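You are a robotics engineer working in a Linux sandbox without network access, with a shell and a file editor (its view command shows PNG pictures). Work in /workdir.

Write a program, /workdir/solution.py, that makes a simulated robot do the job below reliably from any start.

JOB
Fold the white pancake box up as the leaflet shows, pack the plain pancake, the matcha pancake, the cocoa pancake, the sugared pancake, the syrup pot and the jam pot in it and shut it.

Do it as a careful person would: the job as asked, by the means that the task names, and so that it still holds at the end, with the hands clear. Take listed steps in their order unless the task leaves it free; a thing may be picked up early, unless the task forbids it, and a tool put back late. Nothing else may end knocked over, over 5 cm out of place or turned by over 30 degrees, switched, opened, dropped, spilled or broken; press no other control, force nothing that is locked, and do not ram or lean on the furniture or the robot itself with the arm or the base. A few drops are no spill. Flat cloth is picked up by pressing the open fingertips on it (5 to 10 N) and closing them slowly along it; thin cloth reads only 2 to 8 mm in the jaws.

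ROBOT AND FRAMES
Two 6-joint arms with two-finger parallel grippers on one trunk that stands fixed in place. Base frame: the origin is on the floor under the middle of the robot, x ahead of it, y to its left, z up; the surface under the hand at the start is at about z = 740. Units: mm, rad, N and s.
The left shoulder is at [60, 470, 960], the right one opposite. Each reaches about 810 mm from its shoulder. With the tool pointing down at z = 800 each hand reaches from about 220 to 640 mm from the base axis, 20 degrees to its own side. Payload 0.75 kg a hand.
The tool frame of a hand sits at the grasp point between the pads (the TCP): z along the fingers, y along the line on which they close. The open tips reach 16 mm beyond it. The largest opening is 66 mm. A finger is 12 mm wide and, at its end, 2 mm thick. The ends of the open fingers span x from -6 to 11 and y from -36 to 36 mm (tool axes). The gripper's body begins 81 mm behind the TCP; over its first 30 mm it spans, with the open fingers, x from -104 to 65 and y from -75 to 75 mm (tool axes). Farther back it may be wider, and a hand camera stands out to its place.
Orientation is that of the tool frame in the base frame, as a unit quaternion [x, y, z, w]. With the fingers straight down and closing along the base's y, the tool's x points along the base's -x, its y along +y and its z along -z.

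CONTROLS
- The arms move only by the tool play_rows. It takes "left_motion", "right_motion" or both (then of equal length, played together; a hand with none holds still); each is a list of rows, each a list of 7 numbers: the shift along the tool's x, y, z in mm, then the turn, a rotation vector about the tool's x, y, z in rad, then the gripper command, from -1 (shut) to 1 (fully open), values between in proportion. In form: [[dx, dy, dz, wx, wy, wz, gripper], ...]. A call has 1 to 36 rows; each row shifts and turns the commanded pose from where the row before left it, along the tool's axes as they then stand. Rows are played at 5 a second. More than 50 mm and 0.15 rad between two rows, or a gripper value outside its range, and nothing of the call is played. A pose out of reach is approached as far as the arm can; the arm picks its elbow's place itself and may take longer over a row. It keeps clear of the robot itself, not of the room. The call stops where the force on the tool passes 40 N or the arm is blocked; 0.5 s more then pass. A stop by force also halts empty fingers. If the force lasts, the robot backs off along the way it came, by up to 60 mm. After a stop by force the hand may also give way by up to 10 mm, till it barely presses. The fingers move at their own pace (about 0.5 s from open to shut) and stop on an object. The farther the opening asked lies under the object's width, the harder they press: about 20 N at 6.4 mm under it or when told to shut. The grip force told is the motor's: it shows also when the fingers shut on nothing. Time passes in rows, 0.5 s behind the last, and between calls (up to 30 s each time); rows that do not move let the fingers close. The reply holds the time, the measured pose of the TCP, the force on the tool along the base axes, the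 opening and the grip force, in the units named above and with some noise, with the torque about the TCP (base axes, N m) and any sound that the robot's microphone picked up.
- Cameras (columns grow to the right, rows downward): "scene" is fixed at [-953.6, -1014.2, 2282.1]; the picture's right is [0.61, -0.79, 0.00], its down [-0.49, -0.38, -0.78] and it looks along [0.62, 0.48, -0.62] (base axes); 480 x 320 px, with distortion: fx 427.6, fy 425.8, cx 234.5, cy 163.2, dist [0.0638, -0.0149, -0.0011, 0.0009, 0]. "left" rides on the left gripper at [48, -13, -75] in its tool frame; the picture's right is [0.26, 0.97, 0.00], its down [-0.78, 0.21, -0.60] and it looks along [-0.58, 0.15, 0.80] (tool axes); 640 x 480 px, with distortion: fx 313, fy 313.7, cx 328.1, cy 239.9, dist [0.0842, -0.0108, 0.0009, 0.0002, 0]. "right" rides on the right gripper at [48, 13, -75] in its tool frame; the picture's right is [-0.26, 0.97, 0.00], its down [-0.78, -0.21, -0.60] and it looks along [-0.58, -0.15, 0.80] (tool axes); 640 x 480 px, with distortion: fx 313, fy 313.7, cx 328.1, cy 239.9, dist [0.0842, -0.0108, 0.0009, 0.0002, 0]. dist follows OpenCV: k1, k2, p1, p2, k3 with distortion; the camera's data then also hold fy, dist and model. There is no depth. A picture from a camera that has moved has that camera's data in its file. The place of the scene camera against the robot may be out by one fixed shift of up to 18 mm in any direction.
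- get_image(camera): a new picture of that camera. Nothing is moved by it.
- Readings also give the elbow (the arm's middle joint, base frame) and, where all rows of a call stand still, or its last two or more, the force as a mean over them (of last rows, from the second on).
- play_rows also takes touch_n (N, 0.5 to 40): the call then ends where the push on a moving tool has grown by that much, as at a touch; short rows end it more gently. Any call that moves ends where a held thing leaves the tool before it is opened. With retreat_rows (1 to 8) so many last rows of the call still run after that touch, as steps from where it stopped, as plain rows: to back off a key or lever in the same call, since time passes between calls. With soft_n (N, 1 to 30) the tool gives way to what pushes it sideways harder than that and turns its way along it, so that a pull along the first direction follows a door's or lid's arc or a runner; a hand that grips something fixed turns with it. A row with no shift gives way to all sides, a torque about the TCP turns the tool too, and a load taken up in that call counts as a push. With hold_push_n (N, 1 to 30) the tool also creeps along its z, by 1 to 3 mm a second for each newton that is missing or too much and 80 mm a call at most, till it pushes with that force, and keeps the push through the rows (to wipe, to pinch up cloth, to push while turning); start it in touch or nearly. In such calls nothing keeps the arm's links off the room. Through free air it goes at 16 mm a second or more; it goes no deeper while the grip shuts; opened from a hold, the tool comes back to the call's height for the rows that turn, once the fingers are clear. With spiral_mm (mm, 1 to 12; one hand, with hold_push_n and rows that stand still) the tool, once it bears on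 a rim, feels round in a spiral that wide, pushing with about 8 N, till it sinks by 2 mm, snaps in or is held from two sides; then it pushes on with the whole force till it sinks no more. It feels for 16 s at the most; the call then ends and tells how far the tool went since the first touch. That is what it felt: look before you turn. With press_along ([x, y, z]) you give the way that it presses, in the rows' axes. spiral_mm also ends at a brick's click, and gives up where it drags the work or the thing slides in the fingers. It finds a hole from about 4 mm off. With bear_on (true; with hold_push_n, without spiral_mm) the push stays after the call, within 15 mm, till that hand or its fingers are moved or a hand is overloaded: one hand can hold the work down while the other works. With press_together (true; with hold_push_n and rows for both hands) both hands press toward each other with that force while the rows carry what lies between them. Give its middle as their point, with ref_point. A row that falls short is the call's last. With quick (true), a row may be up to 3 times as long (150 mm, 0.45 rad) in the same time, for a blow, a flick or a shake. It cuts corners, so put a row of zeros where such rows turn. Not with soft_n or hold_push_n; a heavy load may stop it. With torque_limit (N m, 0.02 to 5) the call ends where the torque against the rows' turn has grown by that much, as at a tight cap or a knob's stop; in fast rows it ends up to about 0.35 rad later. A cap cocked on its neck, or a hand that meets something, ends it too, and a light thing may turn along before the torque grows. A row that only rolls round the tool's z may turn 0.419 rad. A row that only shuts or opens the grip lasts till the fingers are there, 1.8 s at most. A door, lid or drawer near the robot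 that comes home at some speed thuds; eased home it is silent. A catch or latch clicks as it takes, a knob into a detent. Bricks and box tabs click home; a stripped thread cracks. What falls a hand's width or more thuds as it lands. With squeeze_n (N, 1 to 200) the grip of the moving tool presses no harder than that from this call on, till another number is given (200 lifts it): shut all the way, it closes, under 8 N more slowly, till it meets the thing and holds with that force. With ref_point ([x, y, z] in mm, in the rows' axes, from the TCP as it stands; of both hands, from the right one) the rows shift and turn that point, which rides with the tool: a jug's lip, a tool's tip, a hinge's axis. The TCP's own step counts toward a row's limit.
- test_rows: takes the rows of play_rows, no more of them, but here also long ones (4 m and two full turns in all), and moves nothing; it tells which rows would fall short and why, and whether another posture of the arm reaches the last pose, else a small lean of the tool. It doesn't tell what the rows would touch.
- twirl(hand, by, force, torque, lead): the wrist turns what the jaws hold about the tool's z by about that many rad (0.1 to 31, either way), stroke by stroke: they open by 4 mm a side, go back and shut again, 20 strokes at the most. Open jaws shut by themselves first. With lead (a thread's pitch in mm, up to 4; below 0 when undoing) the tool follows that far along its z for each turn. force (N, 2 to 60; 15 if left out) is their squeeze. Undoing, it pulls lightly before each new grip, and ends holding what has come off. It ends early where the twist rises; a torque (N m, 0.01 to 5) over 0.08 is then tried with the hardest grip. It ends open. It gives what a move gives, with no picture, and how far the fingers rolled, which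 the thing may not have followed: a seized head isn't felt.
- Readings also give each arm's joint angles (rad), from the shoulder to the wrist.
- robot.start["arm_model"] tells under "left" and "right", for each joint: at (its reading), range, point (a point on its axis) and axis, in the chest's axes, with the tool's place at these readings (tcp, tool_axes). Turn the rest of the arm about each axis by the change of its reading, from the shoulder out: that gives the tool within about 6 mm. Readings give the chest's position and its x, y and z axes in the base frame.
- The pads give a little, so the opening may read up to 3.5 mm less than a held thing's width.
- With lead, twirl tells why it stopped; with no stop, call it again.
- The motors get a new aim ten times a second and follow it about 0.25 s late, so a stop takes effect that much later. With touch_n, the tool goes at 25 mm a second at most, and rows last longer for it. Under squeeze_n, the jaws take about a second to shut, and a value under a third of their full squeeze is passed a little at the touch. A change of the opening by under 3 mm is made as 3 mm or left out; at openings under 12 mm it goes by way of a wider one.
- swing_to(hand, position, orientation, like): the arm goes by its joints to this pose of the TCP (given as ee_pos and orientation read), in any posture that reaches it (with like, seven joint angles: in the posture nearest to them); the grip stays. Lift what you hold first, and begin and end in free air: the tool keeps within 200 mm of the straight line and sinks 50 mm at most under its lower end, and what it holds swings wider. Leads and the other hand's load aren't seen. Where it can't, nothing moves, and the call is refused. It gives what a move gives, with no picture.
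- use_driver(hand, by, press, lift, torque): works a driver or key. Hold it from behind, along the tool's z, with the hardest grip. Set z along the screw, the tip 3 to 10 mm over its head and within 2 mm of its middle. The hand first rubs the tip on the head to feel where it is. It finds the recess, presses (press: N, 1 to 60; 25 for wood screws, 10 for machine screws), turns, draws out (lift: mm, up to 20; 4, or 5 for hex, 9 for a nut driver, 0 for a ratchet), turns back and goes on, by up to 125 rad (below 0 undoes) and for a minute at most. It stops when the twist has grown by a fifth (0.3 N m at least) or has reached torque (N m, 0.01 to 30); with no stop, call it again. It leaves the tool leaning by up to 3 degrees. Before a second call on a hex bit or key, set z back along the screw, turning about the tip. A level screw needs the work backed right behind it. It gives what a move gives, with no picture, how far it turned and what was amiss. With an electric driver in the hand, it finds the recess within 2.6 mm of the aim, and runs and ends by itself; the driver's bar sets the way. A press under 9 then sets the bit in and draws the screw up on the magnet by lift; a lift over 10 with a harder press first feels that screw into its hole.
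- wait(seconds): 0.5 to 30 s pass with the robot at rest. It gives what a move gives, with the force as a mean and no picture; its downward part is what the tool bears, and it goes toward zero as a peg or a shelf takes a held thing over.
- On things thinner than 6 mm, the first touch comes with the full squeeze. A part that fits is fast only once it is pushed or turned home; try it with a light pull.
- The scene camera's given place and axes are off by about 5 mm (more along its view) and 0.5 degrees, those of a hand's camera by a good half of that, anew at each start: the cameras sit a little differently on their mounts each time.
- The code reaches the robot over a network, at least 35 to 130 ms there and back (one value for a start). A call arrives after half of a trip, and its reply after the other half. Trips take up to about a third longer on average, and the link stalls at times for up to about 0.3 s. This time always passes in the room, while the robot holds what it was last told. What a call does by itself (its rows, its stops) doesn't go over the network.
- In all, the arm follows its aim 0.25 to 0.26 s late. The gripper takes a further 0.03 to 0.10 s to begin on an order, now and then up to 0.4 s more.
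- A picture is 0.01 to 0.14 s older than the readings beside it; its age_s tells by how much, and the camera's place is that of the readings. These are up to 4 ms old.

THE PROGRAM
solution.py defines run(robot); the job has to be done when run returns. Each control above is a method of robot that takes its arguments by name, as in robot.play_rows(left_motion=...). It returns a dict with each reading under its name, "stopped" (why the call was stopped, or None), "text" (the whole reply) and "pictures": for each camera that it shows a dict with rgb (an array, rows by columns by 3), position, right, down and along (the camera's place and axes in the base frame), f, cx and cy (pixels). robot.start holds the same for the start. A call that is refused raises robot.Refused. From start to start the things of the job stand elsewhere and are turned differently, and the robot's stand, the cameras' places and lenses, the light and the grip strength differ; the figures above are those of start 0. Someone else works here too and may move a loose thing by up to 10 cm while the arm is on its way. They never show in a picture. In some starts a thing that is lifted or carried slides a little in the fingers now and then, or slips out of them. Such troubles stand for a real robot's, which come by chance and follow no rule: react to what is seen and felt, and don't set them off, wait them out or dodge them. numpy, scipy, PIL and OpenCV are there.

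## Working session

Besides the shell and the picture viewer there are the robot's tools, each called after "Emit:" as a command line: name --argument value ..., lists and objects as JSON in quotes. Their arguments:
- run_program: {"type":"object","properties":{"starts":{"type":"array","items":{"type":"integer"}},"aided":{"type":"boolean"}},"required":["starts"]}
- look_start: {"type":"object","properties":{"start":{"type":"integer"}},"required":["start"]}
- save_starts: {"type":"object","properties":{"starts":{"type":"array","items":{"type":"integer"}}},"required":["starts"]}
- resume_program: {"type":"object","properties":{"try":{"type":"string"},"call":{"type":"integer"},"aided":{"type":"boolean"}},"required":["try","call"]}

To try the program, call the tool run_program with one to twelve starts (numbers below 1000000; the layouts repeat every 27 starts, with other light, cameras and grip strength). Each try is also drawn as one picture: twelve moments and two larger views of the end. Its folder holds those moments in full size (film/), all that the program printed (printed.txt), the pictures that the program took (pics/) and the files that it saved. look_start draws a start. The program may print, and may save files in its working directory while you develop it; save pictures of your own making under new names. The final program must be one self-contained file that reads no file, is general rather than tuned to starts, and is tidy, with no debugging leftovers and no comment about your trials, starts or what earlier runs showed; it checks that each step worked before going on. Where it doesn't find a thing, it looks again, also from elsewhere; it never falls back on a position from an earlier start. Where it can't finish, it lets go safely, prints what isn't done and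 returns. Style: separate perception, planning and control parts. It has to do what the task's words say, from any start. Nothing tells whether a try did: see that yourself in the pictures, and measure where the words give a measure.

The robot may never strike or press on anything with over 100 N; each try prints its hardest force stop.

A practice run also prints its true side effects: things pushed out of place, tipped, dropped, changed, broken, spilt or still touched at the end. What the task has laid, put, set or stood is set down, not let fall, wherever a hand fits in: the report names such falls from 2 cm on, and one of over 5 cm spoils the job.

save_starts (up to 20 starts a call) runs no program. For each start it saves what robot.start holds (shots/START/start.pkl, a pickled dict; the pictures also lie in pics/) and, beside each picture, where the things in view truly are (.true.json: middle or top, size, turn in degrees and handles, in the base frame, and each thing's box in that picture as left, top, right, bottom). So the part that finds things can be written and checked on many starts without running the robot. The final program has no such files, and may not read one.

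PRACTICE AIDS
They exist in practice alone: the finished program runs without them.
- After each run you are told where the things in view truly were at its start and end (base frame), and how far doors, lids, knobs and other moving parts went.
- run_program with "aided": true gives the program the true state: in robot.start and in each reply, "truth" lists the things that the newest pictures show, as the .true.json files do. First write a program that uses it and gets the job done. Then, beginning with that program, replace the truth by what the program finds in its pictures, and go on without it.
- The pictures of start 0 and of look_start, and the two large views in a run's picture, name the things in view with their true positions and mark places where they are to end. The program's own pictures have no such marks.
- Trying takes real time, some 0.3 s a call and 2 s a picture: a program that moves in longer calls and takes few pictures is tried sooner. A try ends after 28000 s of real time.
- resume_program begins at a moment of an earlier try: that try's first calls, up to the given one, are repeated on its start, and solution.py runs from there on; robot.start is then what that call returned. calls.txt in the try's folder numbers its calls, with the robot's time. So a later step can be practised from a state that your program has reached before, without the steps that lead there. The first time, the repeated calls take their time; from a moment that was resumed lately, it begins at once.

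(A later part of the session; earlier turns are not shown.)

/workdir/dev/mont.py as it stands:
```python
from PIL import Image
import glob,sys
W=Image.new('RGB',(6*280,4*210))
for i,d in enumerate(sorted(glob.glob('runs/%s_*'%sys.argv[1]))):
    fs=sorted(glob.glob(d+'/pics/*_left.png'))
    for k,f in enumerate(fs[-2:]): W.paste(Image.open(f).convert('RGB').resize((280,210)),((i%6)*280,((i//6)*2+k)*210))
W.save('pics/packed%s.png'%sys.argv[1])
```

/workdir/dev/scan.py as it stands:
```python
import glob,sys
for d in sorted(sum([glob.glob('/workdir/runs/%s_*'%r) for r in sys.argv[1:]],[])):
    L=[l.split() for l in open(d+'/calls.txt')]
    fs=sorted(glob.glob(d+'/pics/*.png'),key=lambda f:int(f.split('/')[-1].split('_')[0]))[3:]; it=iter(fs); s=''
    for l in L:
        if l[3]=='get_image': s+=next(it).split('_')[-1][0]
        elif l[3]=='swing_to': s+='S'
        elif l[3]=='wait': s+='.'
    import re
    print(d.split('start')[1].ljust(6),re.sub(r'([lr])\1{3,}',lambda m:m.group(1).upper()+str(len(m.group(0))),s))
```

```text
truly, at the start (base frame, mm): white pancake box middle [423.0, -127.0, 741.0], turned -166.0 degrees; plain pancake middle [304.0, 262.0, 756.0], turned 105.0 degrees; white pancake box inside top [423.0, -128.0, 743.0], turned -166.0 degrees; matcha pancake middle [326.0, 178.0, 756.0], turned -175.0 degrees; cocoa pancake middle [391.0, 284.0, 756.0], turned -95.0 degrees; sugared pancake middle [413.0, 201.0, 756.0], turned -15.0 degrees; syrup pot middle [478.0, 307.0, 756.0], turned -75.0 degrees; jam pot middle [500.0, 224.0, 756.0], turned -75.0 degrees; white pancake box right front ear middle [273.0, -52.0, 741.0], turned to -0.0 degrees (shut 90.0, open 0.0); white pancake box right side middle [298.0, -157.0, 741.0], turned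 to 0.0 degrees (shut 90.0, open 0.0); white pancake box front wall middle [397.0, -21.0, 741.0], turned to -0.0 degrees (shut 90.0, open 0.0); white pancake box wall top middle [390.0, 8.0, 741.0], turned to -0.0 degrees (shut 90.0, open 0.0); white pancake box inner wall middle [384.0, 36.0, 741.0], turned to -0.0 degrees (shut 90.0, open 0.0); white pancake box right back ear middle [323.0, -261.0, 741.0], turned to 0.0 degrees (shut 90.0, open 0.0); white pancake box back wall middle [448.0, -232.0, 741.0], turned to -0.0 degrees (shut 90.0, open 0.0); white pancake box left front ear middle [522.0, 8.0, 741.0], turned to -0.0 degrees (shut 90.0, open 0.0)
truly, at the end (base frame, mm): steel tray middle [404.0, 243.0, 746.0], turned -75.0 degrees; white pancake box wall top middle [357.0, 64.0, 795.0], turned to 87.4 degrees (shut 90.0, open 0.0); white pancake box front wall middle [357.0, 68.0, 768.0], turned to 89.5 degrees (shut 90.0, open 0.0); white pancake box back wall middle [360.0, -96.0, 768.0], turned to 90.1 degrees (shut 90.0, open 0.0); white pancake box right front ear middle [285.0, 63.0, 768.0], turned to 89.6 degrees (shut 90.0, open 0.0); white pancake box inner wall middle [357.0, 60.0, 769.0], turned to 91.8 degrees (shut 90.0, open 0.0); white pancake box lid flap middle [357.0, 57.0, 766.0], turned to 87.9 degrees (shut 90.0, open 0.0); white pancake box lid middle [358.0, -19.0, 791.0], turned to 92.3 degrees (shut 90.0, open 0.0)
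truly, parts that move: white pancake box right front ear turns from 90 (shut) to 0 (open) degrees: -0 at the start, -44.1 to 149.1 on the way, 89.6 at the end; white pancake box right side turns from 90 (shut) to 0 (open) degrees: 0 at the start, 0 to 150.6 on the way, 89.9 at the end; white pancake box front wall turns from 90 (shut) to 0 (open) degrees: -0 at the start, -0 to 91.1 on the way, 89.5 at the end; white pancake box wall top turns from 90 (shut) to 0 (open) degrees: -0 at the start, -0 to 96.6 on the way, 87.4 at the end; white pancake box inner wall turns from 90 (shut) to 0 (open) degrees: -0 at the start, -0 to 109.9 on the way, 91.8 at the end; white pancake box right back ear turns from 90 (shut) to 0 (open) degrees: 0 at the start, -44.1 to 153.6 on the way, 91.2 at the end; white pancake box back wall turns from 90 (shut) to 0 (open) degrees: -0 at the start, -0.4 to 90.5 on the way, 90.1 at the end; white pancake box left front ear turns from 90 (shut) to 0 (open) degrees: -0 at the start, -30 to 148.7 on the way, 89.6 at the end
The box is folded, packed and shut.

start 1102: the program ran to its end; ended at 1183 s after 367 calls; force stops 0; side effects: none; picture: runs/104_start1102/film.png
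truly, at the start (base frame, mm): white pancake box middle [333.0, -94.0, 741.0], turned -177.0 degrees; plain pancake middle [465.0, 242.0, 756.0], turned 134.0 degrees; white pancake box inside top [333.0, -96.0, 743.0], turned -177.0 degrees; matcha pancake middle [525.0, 181.0, 756.0], turned -146.0 degrees; cocoa pancake middle [530.0, 305.0, 756.0], turned -66.0 degrees; sugared pancake middle [589.0, 243.0, 756.0], turned 14.0 degrees; syrup pot middle [594.0, 368.0, 756.0], turned -46.0 degrees; jam pot middle [654.0, 306.0, 756.0], turned -46.0 degrees; white pancake box front wall middle [328.0, 14.0, 741.0], turned to -0.0 degrees (shut 90.0, open 0.0); white pancake box wall top middle [326.0, 44.0, 741.0], turned to -0.0 degrees (shut 90.0, open 0.0); white pancake box inner wall middle [325.0, 73.0, 741.0], turned to -0.0 degrees (shut 90.0, open 0.0); white pancake box right side middle [205.0, -101.0, 741.0], turned to -0.0 degrees (shut 90.0, open 0.0); white pancake box left front ear middle [455.0, 19.0, 741.0], turned to -0.0 degrees (shut 90.0, open 0.0); white pancake box left side middle [461.0, -88.0, 741.0], turned to 0.0 degrees (shut 90.0, open 0.0); white pancake box back wall middle [338.0, -203.0, 741.0], turned to -0.0 degrees (shut 90.0, open 0.0); white pancake box right back ear middle [210.0, -208.0, 741.0], turned to 0.0 degrees (shut 90.0, open 0.0)
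truly, at the end (base frame, mm): white pancake box middle [352.0, -18.0, 741.0], turned -179.0 degrees; steel tray middle [561.0, 275.0, 746.0], turned -46.0 degrees; white pancake box wall top middle [351.0, 61.0, 795.0], turned to 86.8 degrees (shut 90.0, open 0.0); white pancake box back wall middle [353.0, -101.0, 768.0], turned to 87.6 degrees (shut 90.0, open 0.0); white pancake box front wall middle [351.0, 64.0, 768.0], turned to 89.5 degrees (shut 90.0, open 0.0); white pancake box inner wall middle [351.0, 57.0, 769.0], turned to 92.4 degrees (shut 90.0, open 0.0); white pancake box lid flap middle [351.0, 52.0, 773.0], turned to 87.6 degrees (shut 90.0, open 0.0); white pancake box right front ear middle [279.0, 60.0, 768.0], turned to 89.6 degrees (shut 90.0, open 0.0); white pancake box lid middle [352.0, -25.0, 795.0], turned to 92.0 degrees (shut 90.0, open 0.0)
truly, parts that move: white pancake box front wall turns from 90 (shut) to 0 (open) degrees: -0 at the start, -0 to 90.7 on the way, 89.5 at the end; white pancake box wall top turns from 90 (shut) to 0 (open) degrees: -0 at the start, -0 to 96.3 on the way, 86.8 at the end; white pancake box inner wall turns from 90 (shut) to 0 (open) degrees: -0 at the start, -0 to 109.1 on the way, 92.4 at the end; white pancake box right side turns from 90 (shut) to 0 (open) degrees: -0 at the start, -0 to 151.2 on the way, 89.9 at the end; white pancake box left front ear turns from 90 (shut) to 0 (open) degrees: -0 at the start, -27.9 to 151.4 on the way, 89.6 at the end; white pancake box left side turns from 90 (shut) to 0 (open) degrees: 0 at the start, 0 to 146.7 on the way, 89.8 at the end; white pancake box back wall turns from 90 (shut) to 0 (open) degrees: -0 at the start, -0.2 to 90.5 on the way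, 87.6 at the end; white pancake box right back ear turns from 90 (shut) to 0 (open) degrees: 0 at the start, -46.2 to 150.8 on the way, 89.5 at the end
The box is folded, packed and shut.

start 1103: the program ran to its end; ended at 1283 s after 395 calls; force stops 0; side effects: none; picture: runs/104_start1103/film.png
truly, at the start (base frame, mm): white pancake box middle [449.0, -184.0, 741.0], turned -173.0 degrees; plain pancake middle [307.0, 221.0, 756.0], turned 116.0 degrees; white pancake box inside top [449.0, -185.0, 743.0], turned -173.0 degrees; matcha pancake middle [345.0, 143.0, 756.0], turned -164.0 degrees; cocoa pancake middle [388.0, 260.0, 756.0], turned -84.0 degrees; sugared pancake middle [425.0, 183.0, 756.0], turned -4.0 degrees; syrup pot middle [468.0, 300.0, 756.0], turned -64.0 degrees; jam pot middle [506.0, 223.0, 756.0], turned -64.0 degrees; white pancake box right front ear middle [309.0, -92.0, 741.0], turned to -0.0 degrees (shut 90.0, open 0.0); steel tray middle [408.0, 222.0, 746.0], turned -64.0 degrees; white pancake box front wall middle [436.0, -76.0, 741.0], turned to -0.0 degrees (shut 90.0, open 0.0); white pancake box wall top middle [432.0, -47.0, 741.0], turned to -0.0 degrees (shut 90.0, open 0.0); white pancake box inner wall middle [429.0, -17.0, 741.0], turned to -0.0 degrees (shut 90.0, open 0.0); white pancake box right side middle [322.0, -199.0, 741.0], turned to 0.0 degrees (shut 90.0, open 0.0); white pancake box left front ear middle [563.0, -62.0, 741.0], turned to -0.0 degrees (shut 90.0, open 0.0); white pancake box right back ear middle [335.0, -306.0, 741.0], turned to 0.0 degrees (shut 90.0, open 0.0)
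truly, at the end (base frame, mm): white pancake box middle [350.0, -26.0, 741.0], turned -179.0 degrees; steel tray middle [408.0, 222.0, 746.0], turned -64.0 degrees; white pancake box back wall middle [351.0, -108.0, 768.0], turned to 87.7 degrees (shut 90.0, open 0.0); white pancake box wall top middle [348.0, 53.0, 795.0], turned to 87.2 degrees (shut 90.0, open 0.0); white pancake box front wall middle [348.0, 56.0, 768.0], turned to 89.5 degrees (shut 90.0, open 0.0); white pancake box inner wall middle [348.0, 49.0, 769.0], turned to 92.1 degrees (shut 90.0, open 0.0); white pancake box right front ear middle [276.0, 52.0, 768.0], turned to 89.6 degrees (shut 90.0, open 0.0); white pancake box lid flap middle [348.0, 45.0, 769.0], turned to 86.4 degrees (shut 90.0, open 0.0); white pancake box lid middle [350.0, -33.0, 793.0], turned to 93.4 degrees (shut 90.0, open 0.0)
truly, parts that move: white pancake box right front ear turns from 90 (shut) to 0 (open) degrees: -0 at the start, -41.4 to 148.1 on the way, 89.6 at the end; white pancake box front wall turns from 90 (shut) to 0 (open) degrees: -0 at the start, -0 to 91 on the way, 89.5 at the end; white pancake box wall top turns from 90 (shut) to 0 (open) degrees: -0 at the start, -0 to 97 on the way, 87.2 at the end; white pancake box inner wall turns from 90 (shut) to 0 (open) degrees: -0 at the start, -0 to 109.3 on the way, 92.1 at the end; white pancake box right side turns from 90 (shut) to 0 (open) degrees: 0 at the start, 0 to 149.9 on the way, 89.5 at the end; white pancake box left front ear turns from 90 (shut) to 0 (open) degrees: -0 at the start, -52.5 to 149.8 on the way, 89.6 at the end; white pancake box right back ear turns from 90 (shut) to 0 (open) degrees: 0 at the start, -41.4 to 151.8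 on the way, 89.5 at the end; white pancake box back wall turns from 90 (shut) to 0 (open) degrees: -0 at the start, -0.2 to 90.5 on the way, 87.7 at the end
The box is folded, packed and shut.
```

```bash
cd /workdir; r=$(ls -d runs/* | tail -1 | cut -c6-8); echo $r; python3 dev/scan.py $r; python3 dev/mont.py $r
```

```text
104
1092   SSR4L6R7L6rr.r.R4.rrr.r.rlrl.l.L5.rrr.r.r.r.rL26.lSS
1093   SSR4L6R8L6rrr.R4.rrr.r.rlrl.l.llrlll.rrr.r.r.r.rL26.lSS
1094   SSR4L6R8L6rr.R4.rrr.r.rlrl.l.llrlll.rrr.r.r.r.rL26.lSS
1095   SSR4L6R7L6rr.R4.rrr.r.rlrl.l.llrlllSS.rrr.r.r.r.rL26.lSS
1096   SSR4L6R7L6rr.R4.rrr.r.rlrl.l.L5SS.rrr.r.r.r.rL9SSL24.lSS
1097   SSR4L6R7L6rr.r.R4.rrr.r.rlrl.l.L5.rrr.r.r.r.rL26.lSS
1098   SSR4L6R7L6rr.R4.rrr.r.rlrl.l.L5.rrr.r.r.r.rL33.lSS
1099   SSR4L6R6L6rr.R4.rrr.r.rll.l.L5.rrr.r.r.r.rL26.lSS
1100   SSR4L6R7L6rr.R4.rrr.r.rlrl.l.L5.rrr.r.r.r.rL26.lSS
1101   SSR4L6R8L6rr.R4.rrr.r.rlrl.l.L5.rrr.r.r.r.rL26.lSS
1102   SSR4L6R6L6rr.R4.rrr.r.rlrl.l.L5.rrr.r.r.r.rL26.lSS
1103   SSR4L6R7L6rr.r.R4.rrr.r.rlrl.l.L5.rrr.r.r.r.rL26.lSS
```

```bash
cd /workdir && cmp solution.py old/solution_104.py && echo same && wc -l solution.py && ls pics | tail -5
```

```text
same
1769 solution.py
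packed076.png
packed091.png
packed092.png
packed099.png
packed104.png
```

View /workdir/pics/packed104.png

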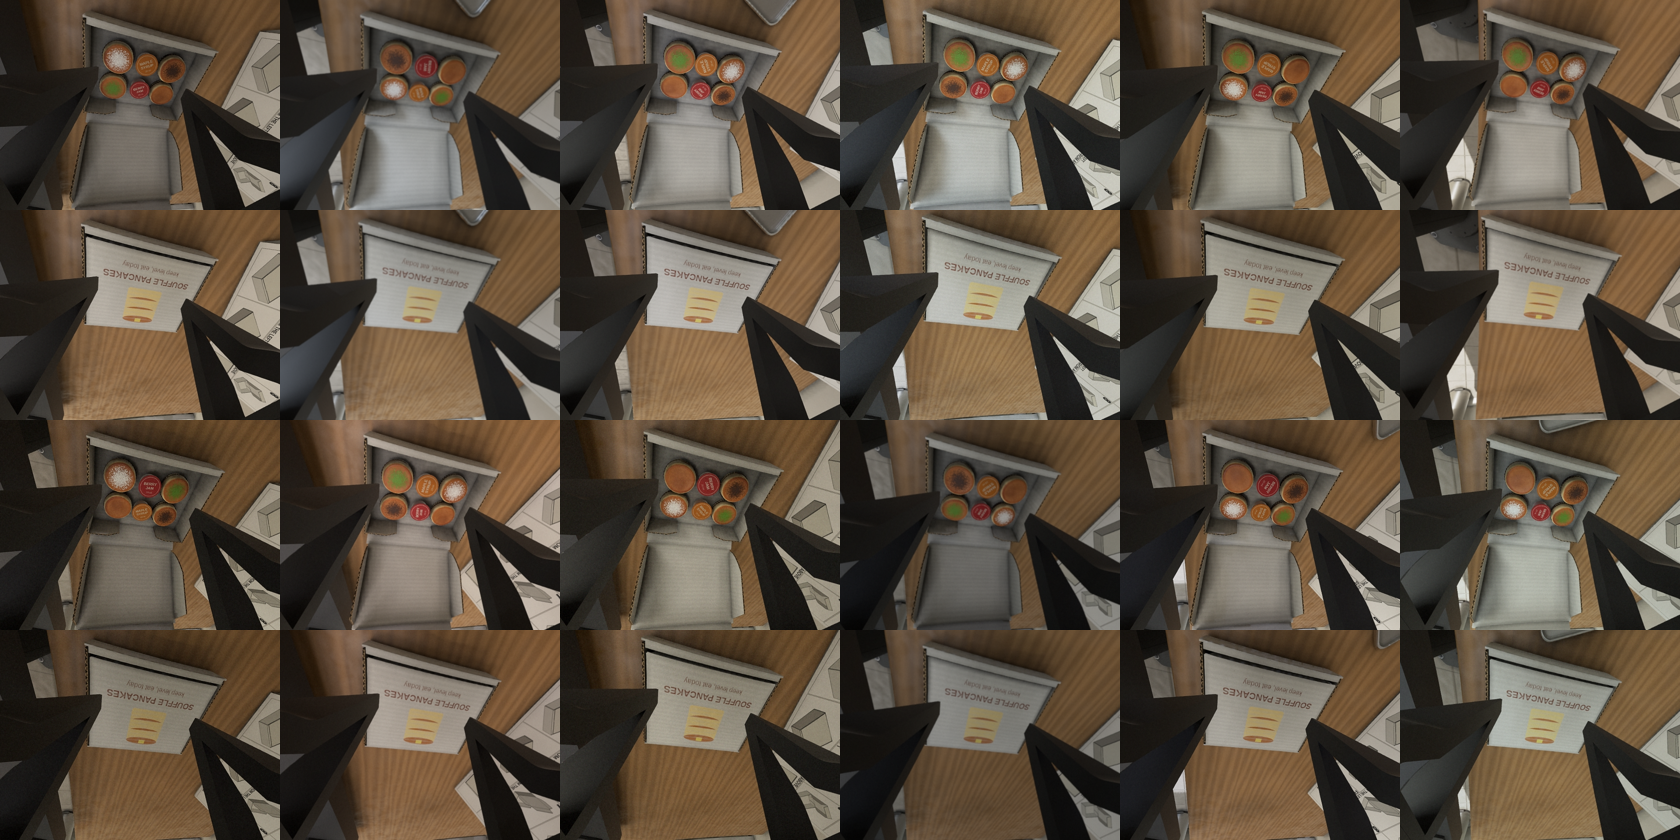

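Emit:
run_program --starts '[1104,1105,1106,1107,1108,1109,1110,1111,1112,1113,1114,1115]'

```text
start 1104: the program ran to its end; ended at 1331 s after 385 calls; force stops 0; side effects: none; picture: runs/105_start1104/film.png
truly, at the start (base frame, mm): white pancake box middle [396.0, -61.0, 741.0], turned 176.0 degrees; plain pancake middle [347.0, 215.0, 756.0], turned -158.0 degrees; white pancake box inside top [396.0, -63.0, 743.0], turned 176.0 degrees; matcha pancake middle [426.0, 247.0, 756.0], turned -78.0 degrees; cocoa pancake middle [313.0, 299.0, 756.0], turned 2.0 degrees; sugared pancake middle [393.0, 331.0, 756.0], turned 82.0 degrees; syrup pot middle [279.0, 382.0, 756.0], turned 22.0 degrees; jam pot middle [359.0, 414.0, 756.0], turned 22.0 degrees; white pancake box right front ear middle [275.0, 54.0, 741.0], turned to -0.0 degrees (shut 90.0, open 0.0); white pancake box right side middle [268.0, -53.0, 741.0], turned to 0.0 degrees (shut 90.0, open 0.0); white pancake box front wall middle [403.0, 47.0, 741.0], turned to -0.0 degrees (shut 90.0, open 0.0); white pancake box wall top middle [405.0, 77.0, 741.0], turned to -0.0 degrees (shut 90.0, open 0.0); white pancake box inner wall middle [407.0, 106.0, 741.0], turned to -0.0 degrees (shut 90.0, open 0.0); white pancake box right back ear middle [261.0, -160.0, 741.0], turned to 0.0 degrees (shut 90.0, open 0.0); white pancake box back wall middle [389.0, -169.0, 741.0], turned to -0.0 degrees (shut 90.0, open 0.0); steel tray middle [352.0, 317.0, 746.0], turned 22.0 degrees
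truly, at the end (base frame, mm): white pancake box middle [359.0, -15.0, 741.0], turned -179.0 degrees; steel tray middle [352.0, 317.0, 746.0], turned 22.0 degrees; white pancake box wall top middle [357.0, 64.0, 795.0], turned to 86.3 degrees (shut 90.0, open 0.0); white pancake box back wall middle [361.0, -97.0, 768.0], turned to 88.3 degrees (shut 90.0, open 0.0); white pancake box right back ear middle [289.0, -95.0, 768.0], turned to 89.5 degrees (shut 90.0, open 0.0); white pancake box front wall middle [357.0, 67.0, 768.0], turned to 89.5 degrees (shut 90.0, open 0.0); white pancake box inner wall middle [357.0, 60.0, 769.0], turned to 92.9 degrees (shut 90.0, open 0.0); white pancake box right front ear middle [285.0, 62.0, 768.0], turned to 89.6 degrees (shut 90.0, open 0.0); white pancake box lid flap middle [357.0, 56.0, 766.0], turned to 86.0 degrees (shut 90.0, open 0.0); white pancake box lid middle [359.0, -21.0, 792.0], turned to 93.9 degrees (shut 90.0, open 0.0)
truly, parts that move: white pancake box right front ear turns from 90 (shut) to 0 (open) degrees: -0 at the start, -36.4 to 148.9 on the way, 89.6 at the end; white pancake box right side turns from 90 (shut) to 0 (open) degrees: 0 at the start, 0 to 148.7 on the way, 89.9 at the end; white pancake box front wall turns from 90 (shut) to 0 (open) degrees: -0 at the start, -0 to 90.9 on the way, 89.5 at the end; white pancake box wall top turns from 90 (shut) to 0 (open) degrees: -0 at the start, -0 to 96.3 on the way, 86.3 at the end; white pancake box inner wall turns from 90 (shut) to 0 (open) degrees: -0 at the start, -0 to 109.3 on the way, 92.9 at the end; white pancake box right back ear turns from 90 (shut) to 0 (open) degrees: 0 at the start, -36.4 to 149.7 on the way, 89.5 at the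 end; white pancake box back wall turns from 90 (shut) to 0 (open) degrees: -0 at the start, -0.1 to 90.5 on the way, 88.3 at the end; white pancake box right lid wing turns from 90 (shut) to 0 (open) degrees: 0 at the start, 0 to 146.4 on the way, 88.1 at the end
The box is folded, packed and shut.

start 1105: the program ran to its end; ended at 1293 s after 390 calls; force stops 0; side effects: none; picture: runs/105_start1105/film.png
truly, at the start (base frame, mm): white pancake box middle [470.0, -176.0, 741.0], turned -168.0 degrees; plain pancake middle [388.0, 159.0, 756.0], turned -168.0 degrees; white pancake box inside top [470.0, -177.0, 743.0], turned -168.0 degrees; matcha pancake middle [472.0, 176.0, 756.0], turned -88.0 degrees; cocoa pancake middle [370.0, 247.0, 756.0], turned -8.0 degrees; sugared pancake middle [454.0, 264.0, 756.0], turned 72.0 degrees; syrup pot middle [352.0, 335.0, 756.0], turned 12.0 degrees; jam pot middle [436.0, 353.0, 756.0], turned 12.0 degrees; white pancake box right front ear middle [322.0, -97.0, 741.0], turned to -0.0 degrees (shut 90.0, open 0.0); steel tray middle [411.0, 258.0, 746.0], turned 12.0 degrees; white pancake box inner wall middle [435.0, -12.0, 741.0], turned to -0.0 degrees (shut 90.0, open 0.0); white pancake box wall top middle [441.0, -41.0, 741.0], turned to -0.0 degrees (shut 90.0, open 0.0); white pancake box front wall middle [447.0, -70.0, 741.0], turned to -0.0 degrees (shut 90.0, open 0.0); white pancake box right side middle [344.0, -203.0, 741.0], turned to 0.0 degrees (shut 90.0, open 0.0); white pancake box left front ear middle [572.0, -44.0, 741.0], turned to -0.0 degrees (shut 90.0, open 0.0); white pancake box right back ear middle [367.0, -308.0, 741.0], turned to 0.0 degrees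 (shut 90.0, open 0.0)
truly, at the end (base frame, mm): steel tray middle [411.0, 258.0, 746.0], turned 12.0 degrees; white pancake box wall top middle [351.0, 58.0, 795.0], turned to 85.6 degrees (shut 90.0, open 0.0); white pancake box back wall middle [355.0, -102.0, 768.0], turned to 90.0 degrees (shut 90.0, open 0.0); white pancake box front wall middle [351.0, 61.0, 768.0], turned to 89.5 degrees (shut 90.0, open 0.0); white pancake box inner wall middle [351.0, 54.0, 769.0], turned to 93.6 degrees (shut 90.0, open 0.0); white pancake box right front ear middle [279.0, 56.0, 768.0], turned to 89.6 degrees (shut 90.0, open 0.0); white pancake box lid flap middle [351.0, 51.0, 766.0], turned to 87.7 degrees (shut 90.0, open 0.0); white pancake box lid middle [353.0, -25.0, 791.0], turned to 92.5 degrees (shut 90.0, open 0.0)
truly, parts that move: white pancake box right front ear turns from 90 (shut) to 0 (open) degrees: -0 at the start, -43.2 to 148.2 on the way, 89.6 at the end; white pancake box inner wall turns from 90 (shut) to 0 (open) degrees: -0 at the start, -0 to 109.1 on the way, 93.6 at the end; white pancake box wall top turns from 90 (shut) to 0 (open) degrees: -0 at the start, -0 to 96.4 on the way, 85.6 at the end; white pancake box front wall turns from 90 (shut) to 0 (open) degrees: -0 at the start, -0 to 91.1 on the way, 89.5 at the end; white pancake box right side turns from 90 (shut) to 0 (open) degrees: 0 at the start, 0 to 150.4 on the way, 89.9 at the end; white pancake box left front ear turns from 90 (shut) to 0 (open) degrees: -0 at the start, -54.9 to 150.2 on the way, 89.6 at the end; white pancake box right back ear turns from 90 (shut) to 0 (open) degrees: 0 at the start, -43.1 to 148.9 on the way, 89.6 at the end; white pancake box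 back wall turns from 90 (shut) to 0 (open) degrees: -0 at the start, -0.7 to 90.5 on the way, 90 at the end
The box is folded, packed and shut.

start 1106: the program ran to its end; ended at 1336 s after 391 calls; force stops 0; side effects: none; picture: runs/105_start1106/film.png
truly, at the start (base frame, mm): white pancake box middle [421.0, -189.0, 741.0], turned 142.0 degrees; plain pancake middle [335.0, 313.0, 756.0], turned 77.0 degrees; white pancake box inside top [420.0, -190.0, 743.0], turned 142.0 degrees; matcha pancake middle [315.0, 229.0, 756.0], turned 157.0 degrees; cocoa pancake middle [422.0, 293.0, 756.0], turned -123.0 degrees; sugared pancake middle [403.0, 209.0, 756.0], turned -43.0 degrees; syrup pot middle [510.0, 273.0, 756.0], turned -103.0 degrees; jam pot middle [491.0, 189.0, 756.0], turned -103.0 degrees; steel tray middle [415.0, 250.0, 746.0], turned -103.0 degrees; white pancake box right front ear middle [385.0, -26.0, 741.0], turned to -0.0 degrees (shut 90.0, open 0.0); white pancake box right side middle [319.0, -111.0, 741.0], turned to 0.0 degrees (shut 90.0, open 0.0); white pancake box right back ear middle [254.0, -196.0, 741.0], turned to 0.0 degrees (shut 90.0, open 0.0); white pancake box front wall middle [487.0, -103.0, 741.0], turned to -0.0 degrees (shut 90.0, open 0.0); white pancake box wall top middle [505.0, -80.0, 741.0], turned to -0.0 degrees (shut 90.0, open 0.0); white pancake box inner wall middle [523.0, -56.0, 741.0], turned to -0.0 degrees (shut 90.0, open 0.0); white pancake box back wall middle [355.0, -275.0, 741.0], turned to -0.0 degrees (shut 90.0, open 0.0)
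truly, at the end (base frame, mm): white pancake box middle [346.0, -17.0, 741.0], turned -178.0 degrees; steel tray middle [415.0, 250.0, 746.0], turned -103.0 degrees; white pancake box wall top middle [344.0, 62.0, 795.0], turned to 87.4 degrees (shut 90.0, open 0.0); white pancake box back wall middle [348.0, -99.0, 768.0], turned to 88.6 degrees (shut 90.0, open 0.0); white pancake box front wall middle [344.0, 65.0, 768.0], turned to 89.5 degrees (shut 90.0, open 0.0); white pancake box inner wall middle [344.0, 58.0, 769.0], turned to 91.8 degrees (shut 90.0, open 0.0); white pancake box right front ear middle [272.0, 59.0, 768.0], turned to 89.6 degrees (shut 90.0, open 0.0); white pancake box lid flap middle [344.0, 54.0, 766.0], turned to 86.1 degrees (shut 90.0, open 0.0); white pancake box lid middle [346.0, -23.0, 791.0], turned to 93.8 degrees (shut 90.0, open 0.0)
truly, parts that move: white pancake box right front ear turns from 90 (shut) to 0 (open) degrees: -0 at the start, -44.2 to 148.5 on the way, 89.6 at the end; white pancake box right side turns from 90 (shut) to 0 (open) degrees: 0 at the start, 0 to 150.6 on the way, 89.9 at the end; white pancake box right back ear turns from 90 (shut) to 0 (open) degrees: 0 at the start, -44.2 to 151.7 on the way, 89.5 at the end; white pancake box front wall turns from 90 (shut) to 0 (open) degrees: -0 at the start, -0 to 90.7 on the way, 89.5 at the end; white pancake box wall top turns from 90 (shut) to 0 (open) degrees: -0 at the start, -0 to 94.6 on the way, 87.4 at the end; white pancake box inner wall turns from 90 (shut) to 0 (open) degrees: -0 at the start, -0 to 109.4 on the way, 91.8 at the end; white pancake box back wall turns from 90 (shut) to 0 (open) degrees: -0 at the start, -0.1 to 90.5 on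 the way, 88.6 at the end; white pancake box left lid wing turns from 90 (shut) to 0 (open) degrees: 0 at the start, 0 to 145.4 on the way, 88.1 at the end
The box is folded, packed and shut.

start 1107: the program ran to its end; ended at 1309 s after 390 calls; force stops 0; side effects: none; picture: runs/105_start1107/film.png
truly, at the start (base frame, mm): white pancake box middle [356.0, -38.0, 741.0], turned -163.0 degrees; plain pancake middle [477.0, 241.0, 756.0], turned -104.0 degrees; white pancake box inside top [356.0, -40.0, 743.0], turned -163.0 degrees; matcha pancake middle [498.0, 325.0, 756.0], turned -24.0 degrees; cocoa pancake middle [390.0, 262.0, 756.0], turned 56.0 degrees; sugared pancake middle [410.0, 346.0, 756.0], turned 136.0 degrees; syrup pot middle [302.0, 284.0, 756.0], turned 76.0 degrees; jam pot middle [323.0, 367.0, 756.0], turned 76.0 degrees; white pancake box front wall middle [324.0, 66.0, 741.0], turned to -0.0 degrees (shut 90.0, open 0.0); white pancake box right front ear middle [202.0, 27.0, 741.0], turned to -0.0 degrees (shut 90.0, open 0.0); white pancake box right side middle [233.0, -76.0, 741.0], turned to 0.0 degrees (shut 90.0, open 0.0); steel tray middle [398.0, 305.0, 746.0], turned 76.0 degrees; white pancake box wall top middle [315.0, 94.0, 741.0], turned to -0.0 degrees (shut 90.0, open 0.0); white pancake box inner wall middle [306.0, 122.0, 741.0], turned to -0.0 degrees (shut 90.0, open 0.0); white pancake box back wall middle [388.0, -141.0, 741.0], turned to -0.0 degrees (shut 90.0, open 0.0); white pancake box right back ear middle [265.0, -178.0, 741.0], turned to 0.0 degrees (shut 90.0, open 0.0)
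truly, at the end (base frame, mm): white pancake box middle [358.0, -22.0, 741.0], turned 179.0 degrees; steel tray middle [398.0, 305.0, 746.0], turned 76.0 degrees; white pancake box wall top middle [360.0, 56.0, 795.0], turned to 86.6 degrees (shut 90.0, open 0.0); white pancake box back wall middle [357.0, -104.0, 768.0], turned to 90.4 degrees (shut 90.0, open 0.0); white pancake box front wall middle [360.0, 59.0, 768.0], turned to 89.5 degrees (shut 90.0, open 0.0); white pancake box right back ear middle [285.0, -99.0, 768.0], turned to 91.3 degrees (shut 90.0, open 0.0); white pancake box right front ear middle [287.0, 57.0, 768.0], turned to 89.6 degrees (shut 90.0, open 0.0); white pancake box inner wall middle [360.0, 52.0, 769.0], turned to 92.6 degrees (shut 90.0, open 0.0); white pancake box lid flap middle [360.0, 49.0, 766.0], turned to 88.2 degrees (shut 90.0, open 0.0); white pancake box lid middle [358.0, -27.0, 791.0], turned to 92.1 degrees (shut 90.0, open 0.0)
truly, parts that move: white pancake box front wall turns from 90 (shut) to 0 (open) degrees: -0 at the start, -0 to 91.2 on the way, 89.5 at the end; white pancake box right front ear turns from 90 (shut) to 0 (open) degrees: -0 at the start, -30.7 to 148.4 on the way, 89.6 at the end; white pancake box right side turns from 90 (shut) to 0 (open) degrees: 0 at the start, 0 to 147.5 on the way, 89.6 at the end; white pancake box wall top turns from 90 (shut) to 0 (open) degrees: -0 at the start, -0 to 97.2 on the way, 86.6 at the end; white pancake box inner wall turns from 90 (shut) to 0 (open) degrees: -0 at the start, -0 to 109.3 on the way, 92.6 at the end; white pancake box back wall turns from 90 (shut) to 0 (open) degrees: -0 at the start, -0.4 to 90.5 on the way, 90.4 at the end; white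 pancake box right back ear turns from 90 (shut) to 0 (open) degrees: 0 at the start, -30.7 to 149.9 on the way, 91.3 at the end; white pancake box left side turns from 90 (shut) to 0 (open) degrees: 0 at the start, 0 to 146.8 on the way, 90.3 at the end
The box is folded, packed and shut.

start 1108: the program ran to its end; ended at 1302 s after 387 calls; force stops 0; side effects: none; picture: runs/105_start1108/film.png
truly, at the start (base frame, mm): white pancake box middle [429.0, -113.0, 741.0], turned 163.0 degrees; plain pancake middle [493.0, 211.0, 756.0], turned -92.0 degrees; white pancake box inside top [428.0, -115.0, 743.0], turned 163.0 degrees; matcha pancake middle [496.0, 297.0, 756.0], turned -12.0 degrees; cocoa pancake middle [403.0, 213.0, 756.0], turned 68.0 degrees; sugared pancake middle [406.0, 299.0, 756.0], turned 148.0 degrees; syrup pot middle [313.0, 216.0, 756.0], turned 88.0 degrees; jam pot middle [316.0, 302.0, 756.0], turned 88.0 degrees; white pancake box right front ear middle [337.0, 27.0, 741.0], turned to -0.0 degrees (shut 90.0, open 0.0); white pancake box right side middle [306.0, -76.0, 741.0], turned to 0.0 degrees (shut 90.0, open 0.0); steel tray middle [402.0, 257.0, 746.0], turned 88.0 degrees; white pancake box front wall middle [460.0, -10.0, 741.0], turned to -0.0 degrees (shut 90.0, open 0.0); white pancake box wall top middle [469.0, 19.0, 741.0], turned to -0.0 degrees (shut 90.0, open 0.0); white pancake box inner wall middle [477.0, 47.0, 741.0], turned to -0.0 degrees (shut 90.0, open 0.0); white pancake box right back ear middle [275.0, -179.0, 741.0], turned to 0.0 degrees (shut 90.0, open 0.0); white pancake box back wall middle [397.0, -217.0, 741.0], turned to -0.0 degrees (shut 90.0, open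 0.0)
truly, at the end (base frame, mm): white pancake box middle [359.0, -26.0, 741.0], turned -178.0 degrees; steel tray middle [402.0, 257.0, 746.0], turned 88.0 degrees; white pancake box back wall middle [362.0, -108.0, 768.0], turned to 87.6 degrees (shut 90.0, open 0.0); white pancake box right back ear middle [290.0, -107.0, 768.0], turned to 89.5 degrees (shut 90.0, open 0.0); white pancake box wall top middle [356.0, 53.0, 795.0], turned to 85.3 degrees (shut 90.0, open 0.0); white pancake box front wall middle [356.0, 56.0, 768.0], turned to 89.5 degrees (shut 90.0, open 0.0); white pancake box inner wall middle [356.0, 49.0, 769.0], turned to 93.9 degrees (shut 90.0, open 0.0); white pancake box right front ear middle [284.0, 50.0, 768.0], turned to 89.6 degrees (shut 90.0, open 0.0); white pancake box lid flap middle [357.0, 44.0, 773.0], turned to 87.4 degrees (shut 90.0, open 0.0); white pancake box lid middle [360.0, -33.0, 795.0], turned to 92.3 degrees (shut 90.0, open 0.0); white pancake box right lid wing middle [262.0, -33.0, 774.0], turned to 88.1 degrees (shut 90.0, open 0.0)
truly, parts that move: white pancake box right front ear turns from 90 (shut) to 0 (open) degrees: -0 at the start, -37.9 to 147.6 on the way, 89.6 at the end; white pancake box right side turns from 90 (shut) to 0 (open) degrees: 0 at the start, 0 to 149.1 on the way, 89.9 at the end; white pancake box front wall turns from 90 (shut) to 0 (open) degrees: -0 at the start, -0 to 91.2 on the way, 89.5 at the end; white pancake box wall top turns from 90 (shut) to 0 (open) degrees: -0 at the start, -0 to 95.9 on the way, 85.3 at the end; white pancake box inner wall turns from 90 (shut) to 0 (open) degrees: -0 at the start, -0 to 109.3 on the way, 93.9 at the end; white pancake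 box right back ear turns from 90 (shut) to 0 (open) degrees: 0 at the start, -37.8 to 151.4 on the way, 89.5 at the end; white pancake box back wall turns from 90 (shut) to 0 (open) degrees: -0 at the start, -0.2 to 90.5 on the way, 87.6 at the end; white pancake box right lid wing turns from 90 (shut) to 0 (open) degrees: 0 at the start, 0 to 147.5 on the way, 88.1 at the end
The box is folded, packed and shut.

start 1109: the program ran to its end; ended at 1237 s after 382 calls; force stops 0; side effects: none; picture: runs/105_start1109/film.png
truly, at the start (base frame, mm): white pancake box middle [415.0, -110.0, 741.0], turned 165.0 degrees; plain pancake middle [332.0, 227.0, 756.0], turned 145.0 degrees; white pancake box inside top [415.0, -111.0, 743.0], turned 165.0 degrees; matcha pancake middle [402.0, 177.0, 756.0], turned -135.0 degrees; cocoa pancake middle [384.0, 300.0, 756.0], turned -55.0 degrees; sugared pancake middle [454.0, 251.0, 756.0], turned 25.0 degrees; syrup pot middle [436.0, 374.0, 756.0], turned -35.0 degrees; jam pot middle [506.0, 324.0, 756.0], turned -35.0 degrees; white pancake box right front ear middle [320.0, 28.0, 741.0], turned to -0.0 degrees (shut 90.0, open 0.0); white pancake box right side middle [292.0, -76.0, 741.0], turned to 0.0 degrees (shut 90.0, open 0.0); white pancake box front wall middle [444.0, -5.0, 741.0], turned to -0.0 degrees (shut 90.0, open 0.0); white pancake box wall top middle [452.0, 24.0, 741.0], turned to -0.0 degrees (shut 90.0, open 0.0); white pancake box inner wall middle [460.0, 52.0, 741.0], turned to -0.0 degrees (shut 90.0, open 0.0); white pancake box right back ear middle [263.0, -179.0, 741.0], turned to 0.0 degrees (shut 90.0, open 0.0); white pancake box back wall middle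 [386.0, -214.0, 741.0], turned to -0.0 degrees (shut 90.0, open 0.0); steel tray middle [420.0, 277.0, 746.0], turned -35.0 degrees
truly, at the end (base frame, mm): white pancake box middle [353.0, -19.0, 741.0], turned -179.0 degrees; steel tray middle [420.0, 277.0, 746.0], turned -35.0 degrees; white pancake box wall top middle [351.0, 59.0, 795.0], turned to 87.2 degrees (shut 90.0, open 0.0); white pancake box back wall middle [355.0, -102.0, 768.0], turned to 87.6 degrees (shut 90.0, open 0.0); white pancake box right back ear middle [282.0, -99.0, 768.0], turned to 89.5 degrees (shut 90.0, open 0.0); white pancake box front wall middle [351.0, 63.0, 768.0], turned to 89.5 degrees (shut 90.0, open 0.0); white pancake box inner wall middle [351.0, 56.0, 769.0], turned to 92.0 degrees (shut 90.0, open 0.0); white pancake box lid flap middle [351.0, 51.0, 772.0], turned to 87.3 degrees (shut 90.0, open 0.0); white pancake box right front ear middle [279.0, 58.0, 768.0], turned to 89.6 degrees (shut 90.0, open 0.0); white pancake box lid middle [353.0, -26.0, 794.0], turned to 92.4 degrees (shut 90.0, open 0.0)
truly, parts that move: white pancake box right front ear turns from 90 (shut) to 0 (open) degrees: -0 at the start, -35.2 to 150 on the way, 89.6 at the end; white pancake box right side turns from 90 (shut) to 0 (open) degrees: 0 at the start, 0 to 148.4 on the way, 89.9 at the end; white pancake box front wall turns from 90 (shut) to 0 (open) degrees: -0 at the start, -0 to 91.8 on the way, 89.5 at the end; white pancake box wall top turns from 90 (shut) to 0 (open) degrees: -0 at the start, -0 to 96.2 on the way, 87.2 at the end; white pancake box inner wall turns from 90 (shut) to 0 (open) degrees: -0 at the start, -0 to 109.3 on the way, 92 at the end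; white pancake box right back ear turns from 90 (shut) to 0 (open) degrees: 0 at the start, -35.1 to 149.8 on the way, 89.5 at the end; white pancake box back wall turns from 90 (shut) to 0 (open) degrees: -0 at the start, -0.2 to 90.5 on the way, 87.6 at the end; white pancake box right lid wing turns from 90 (shut) to 0 (open) degrees: 0 at the start, 0 to 147.7 on the way, 88.2 at the end
The box is folded, packed and shut.

start 1110: the program ran to its end; ended at 1295 s after 391 calls; force stops 0; side effects: none; picture: runs/105_start1110/film.png
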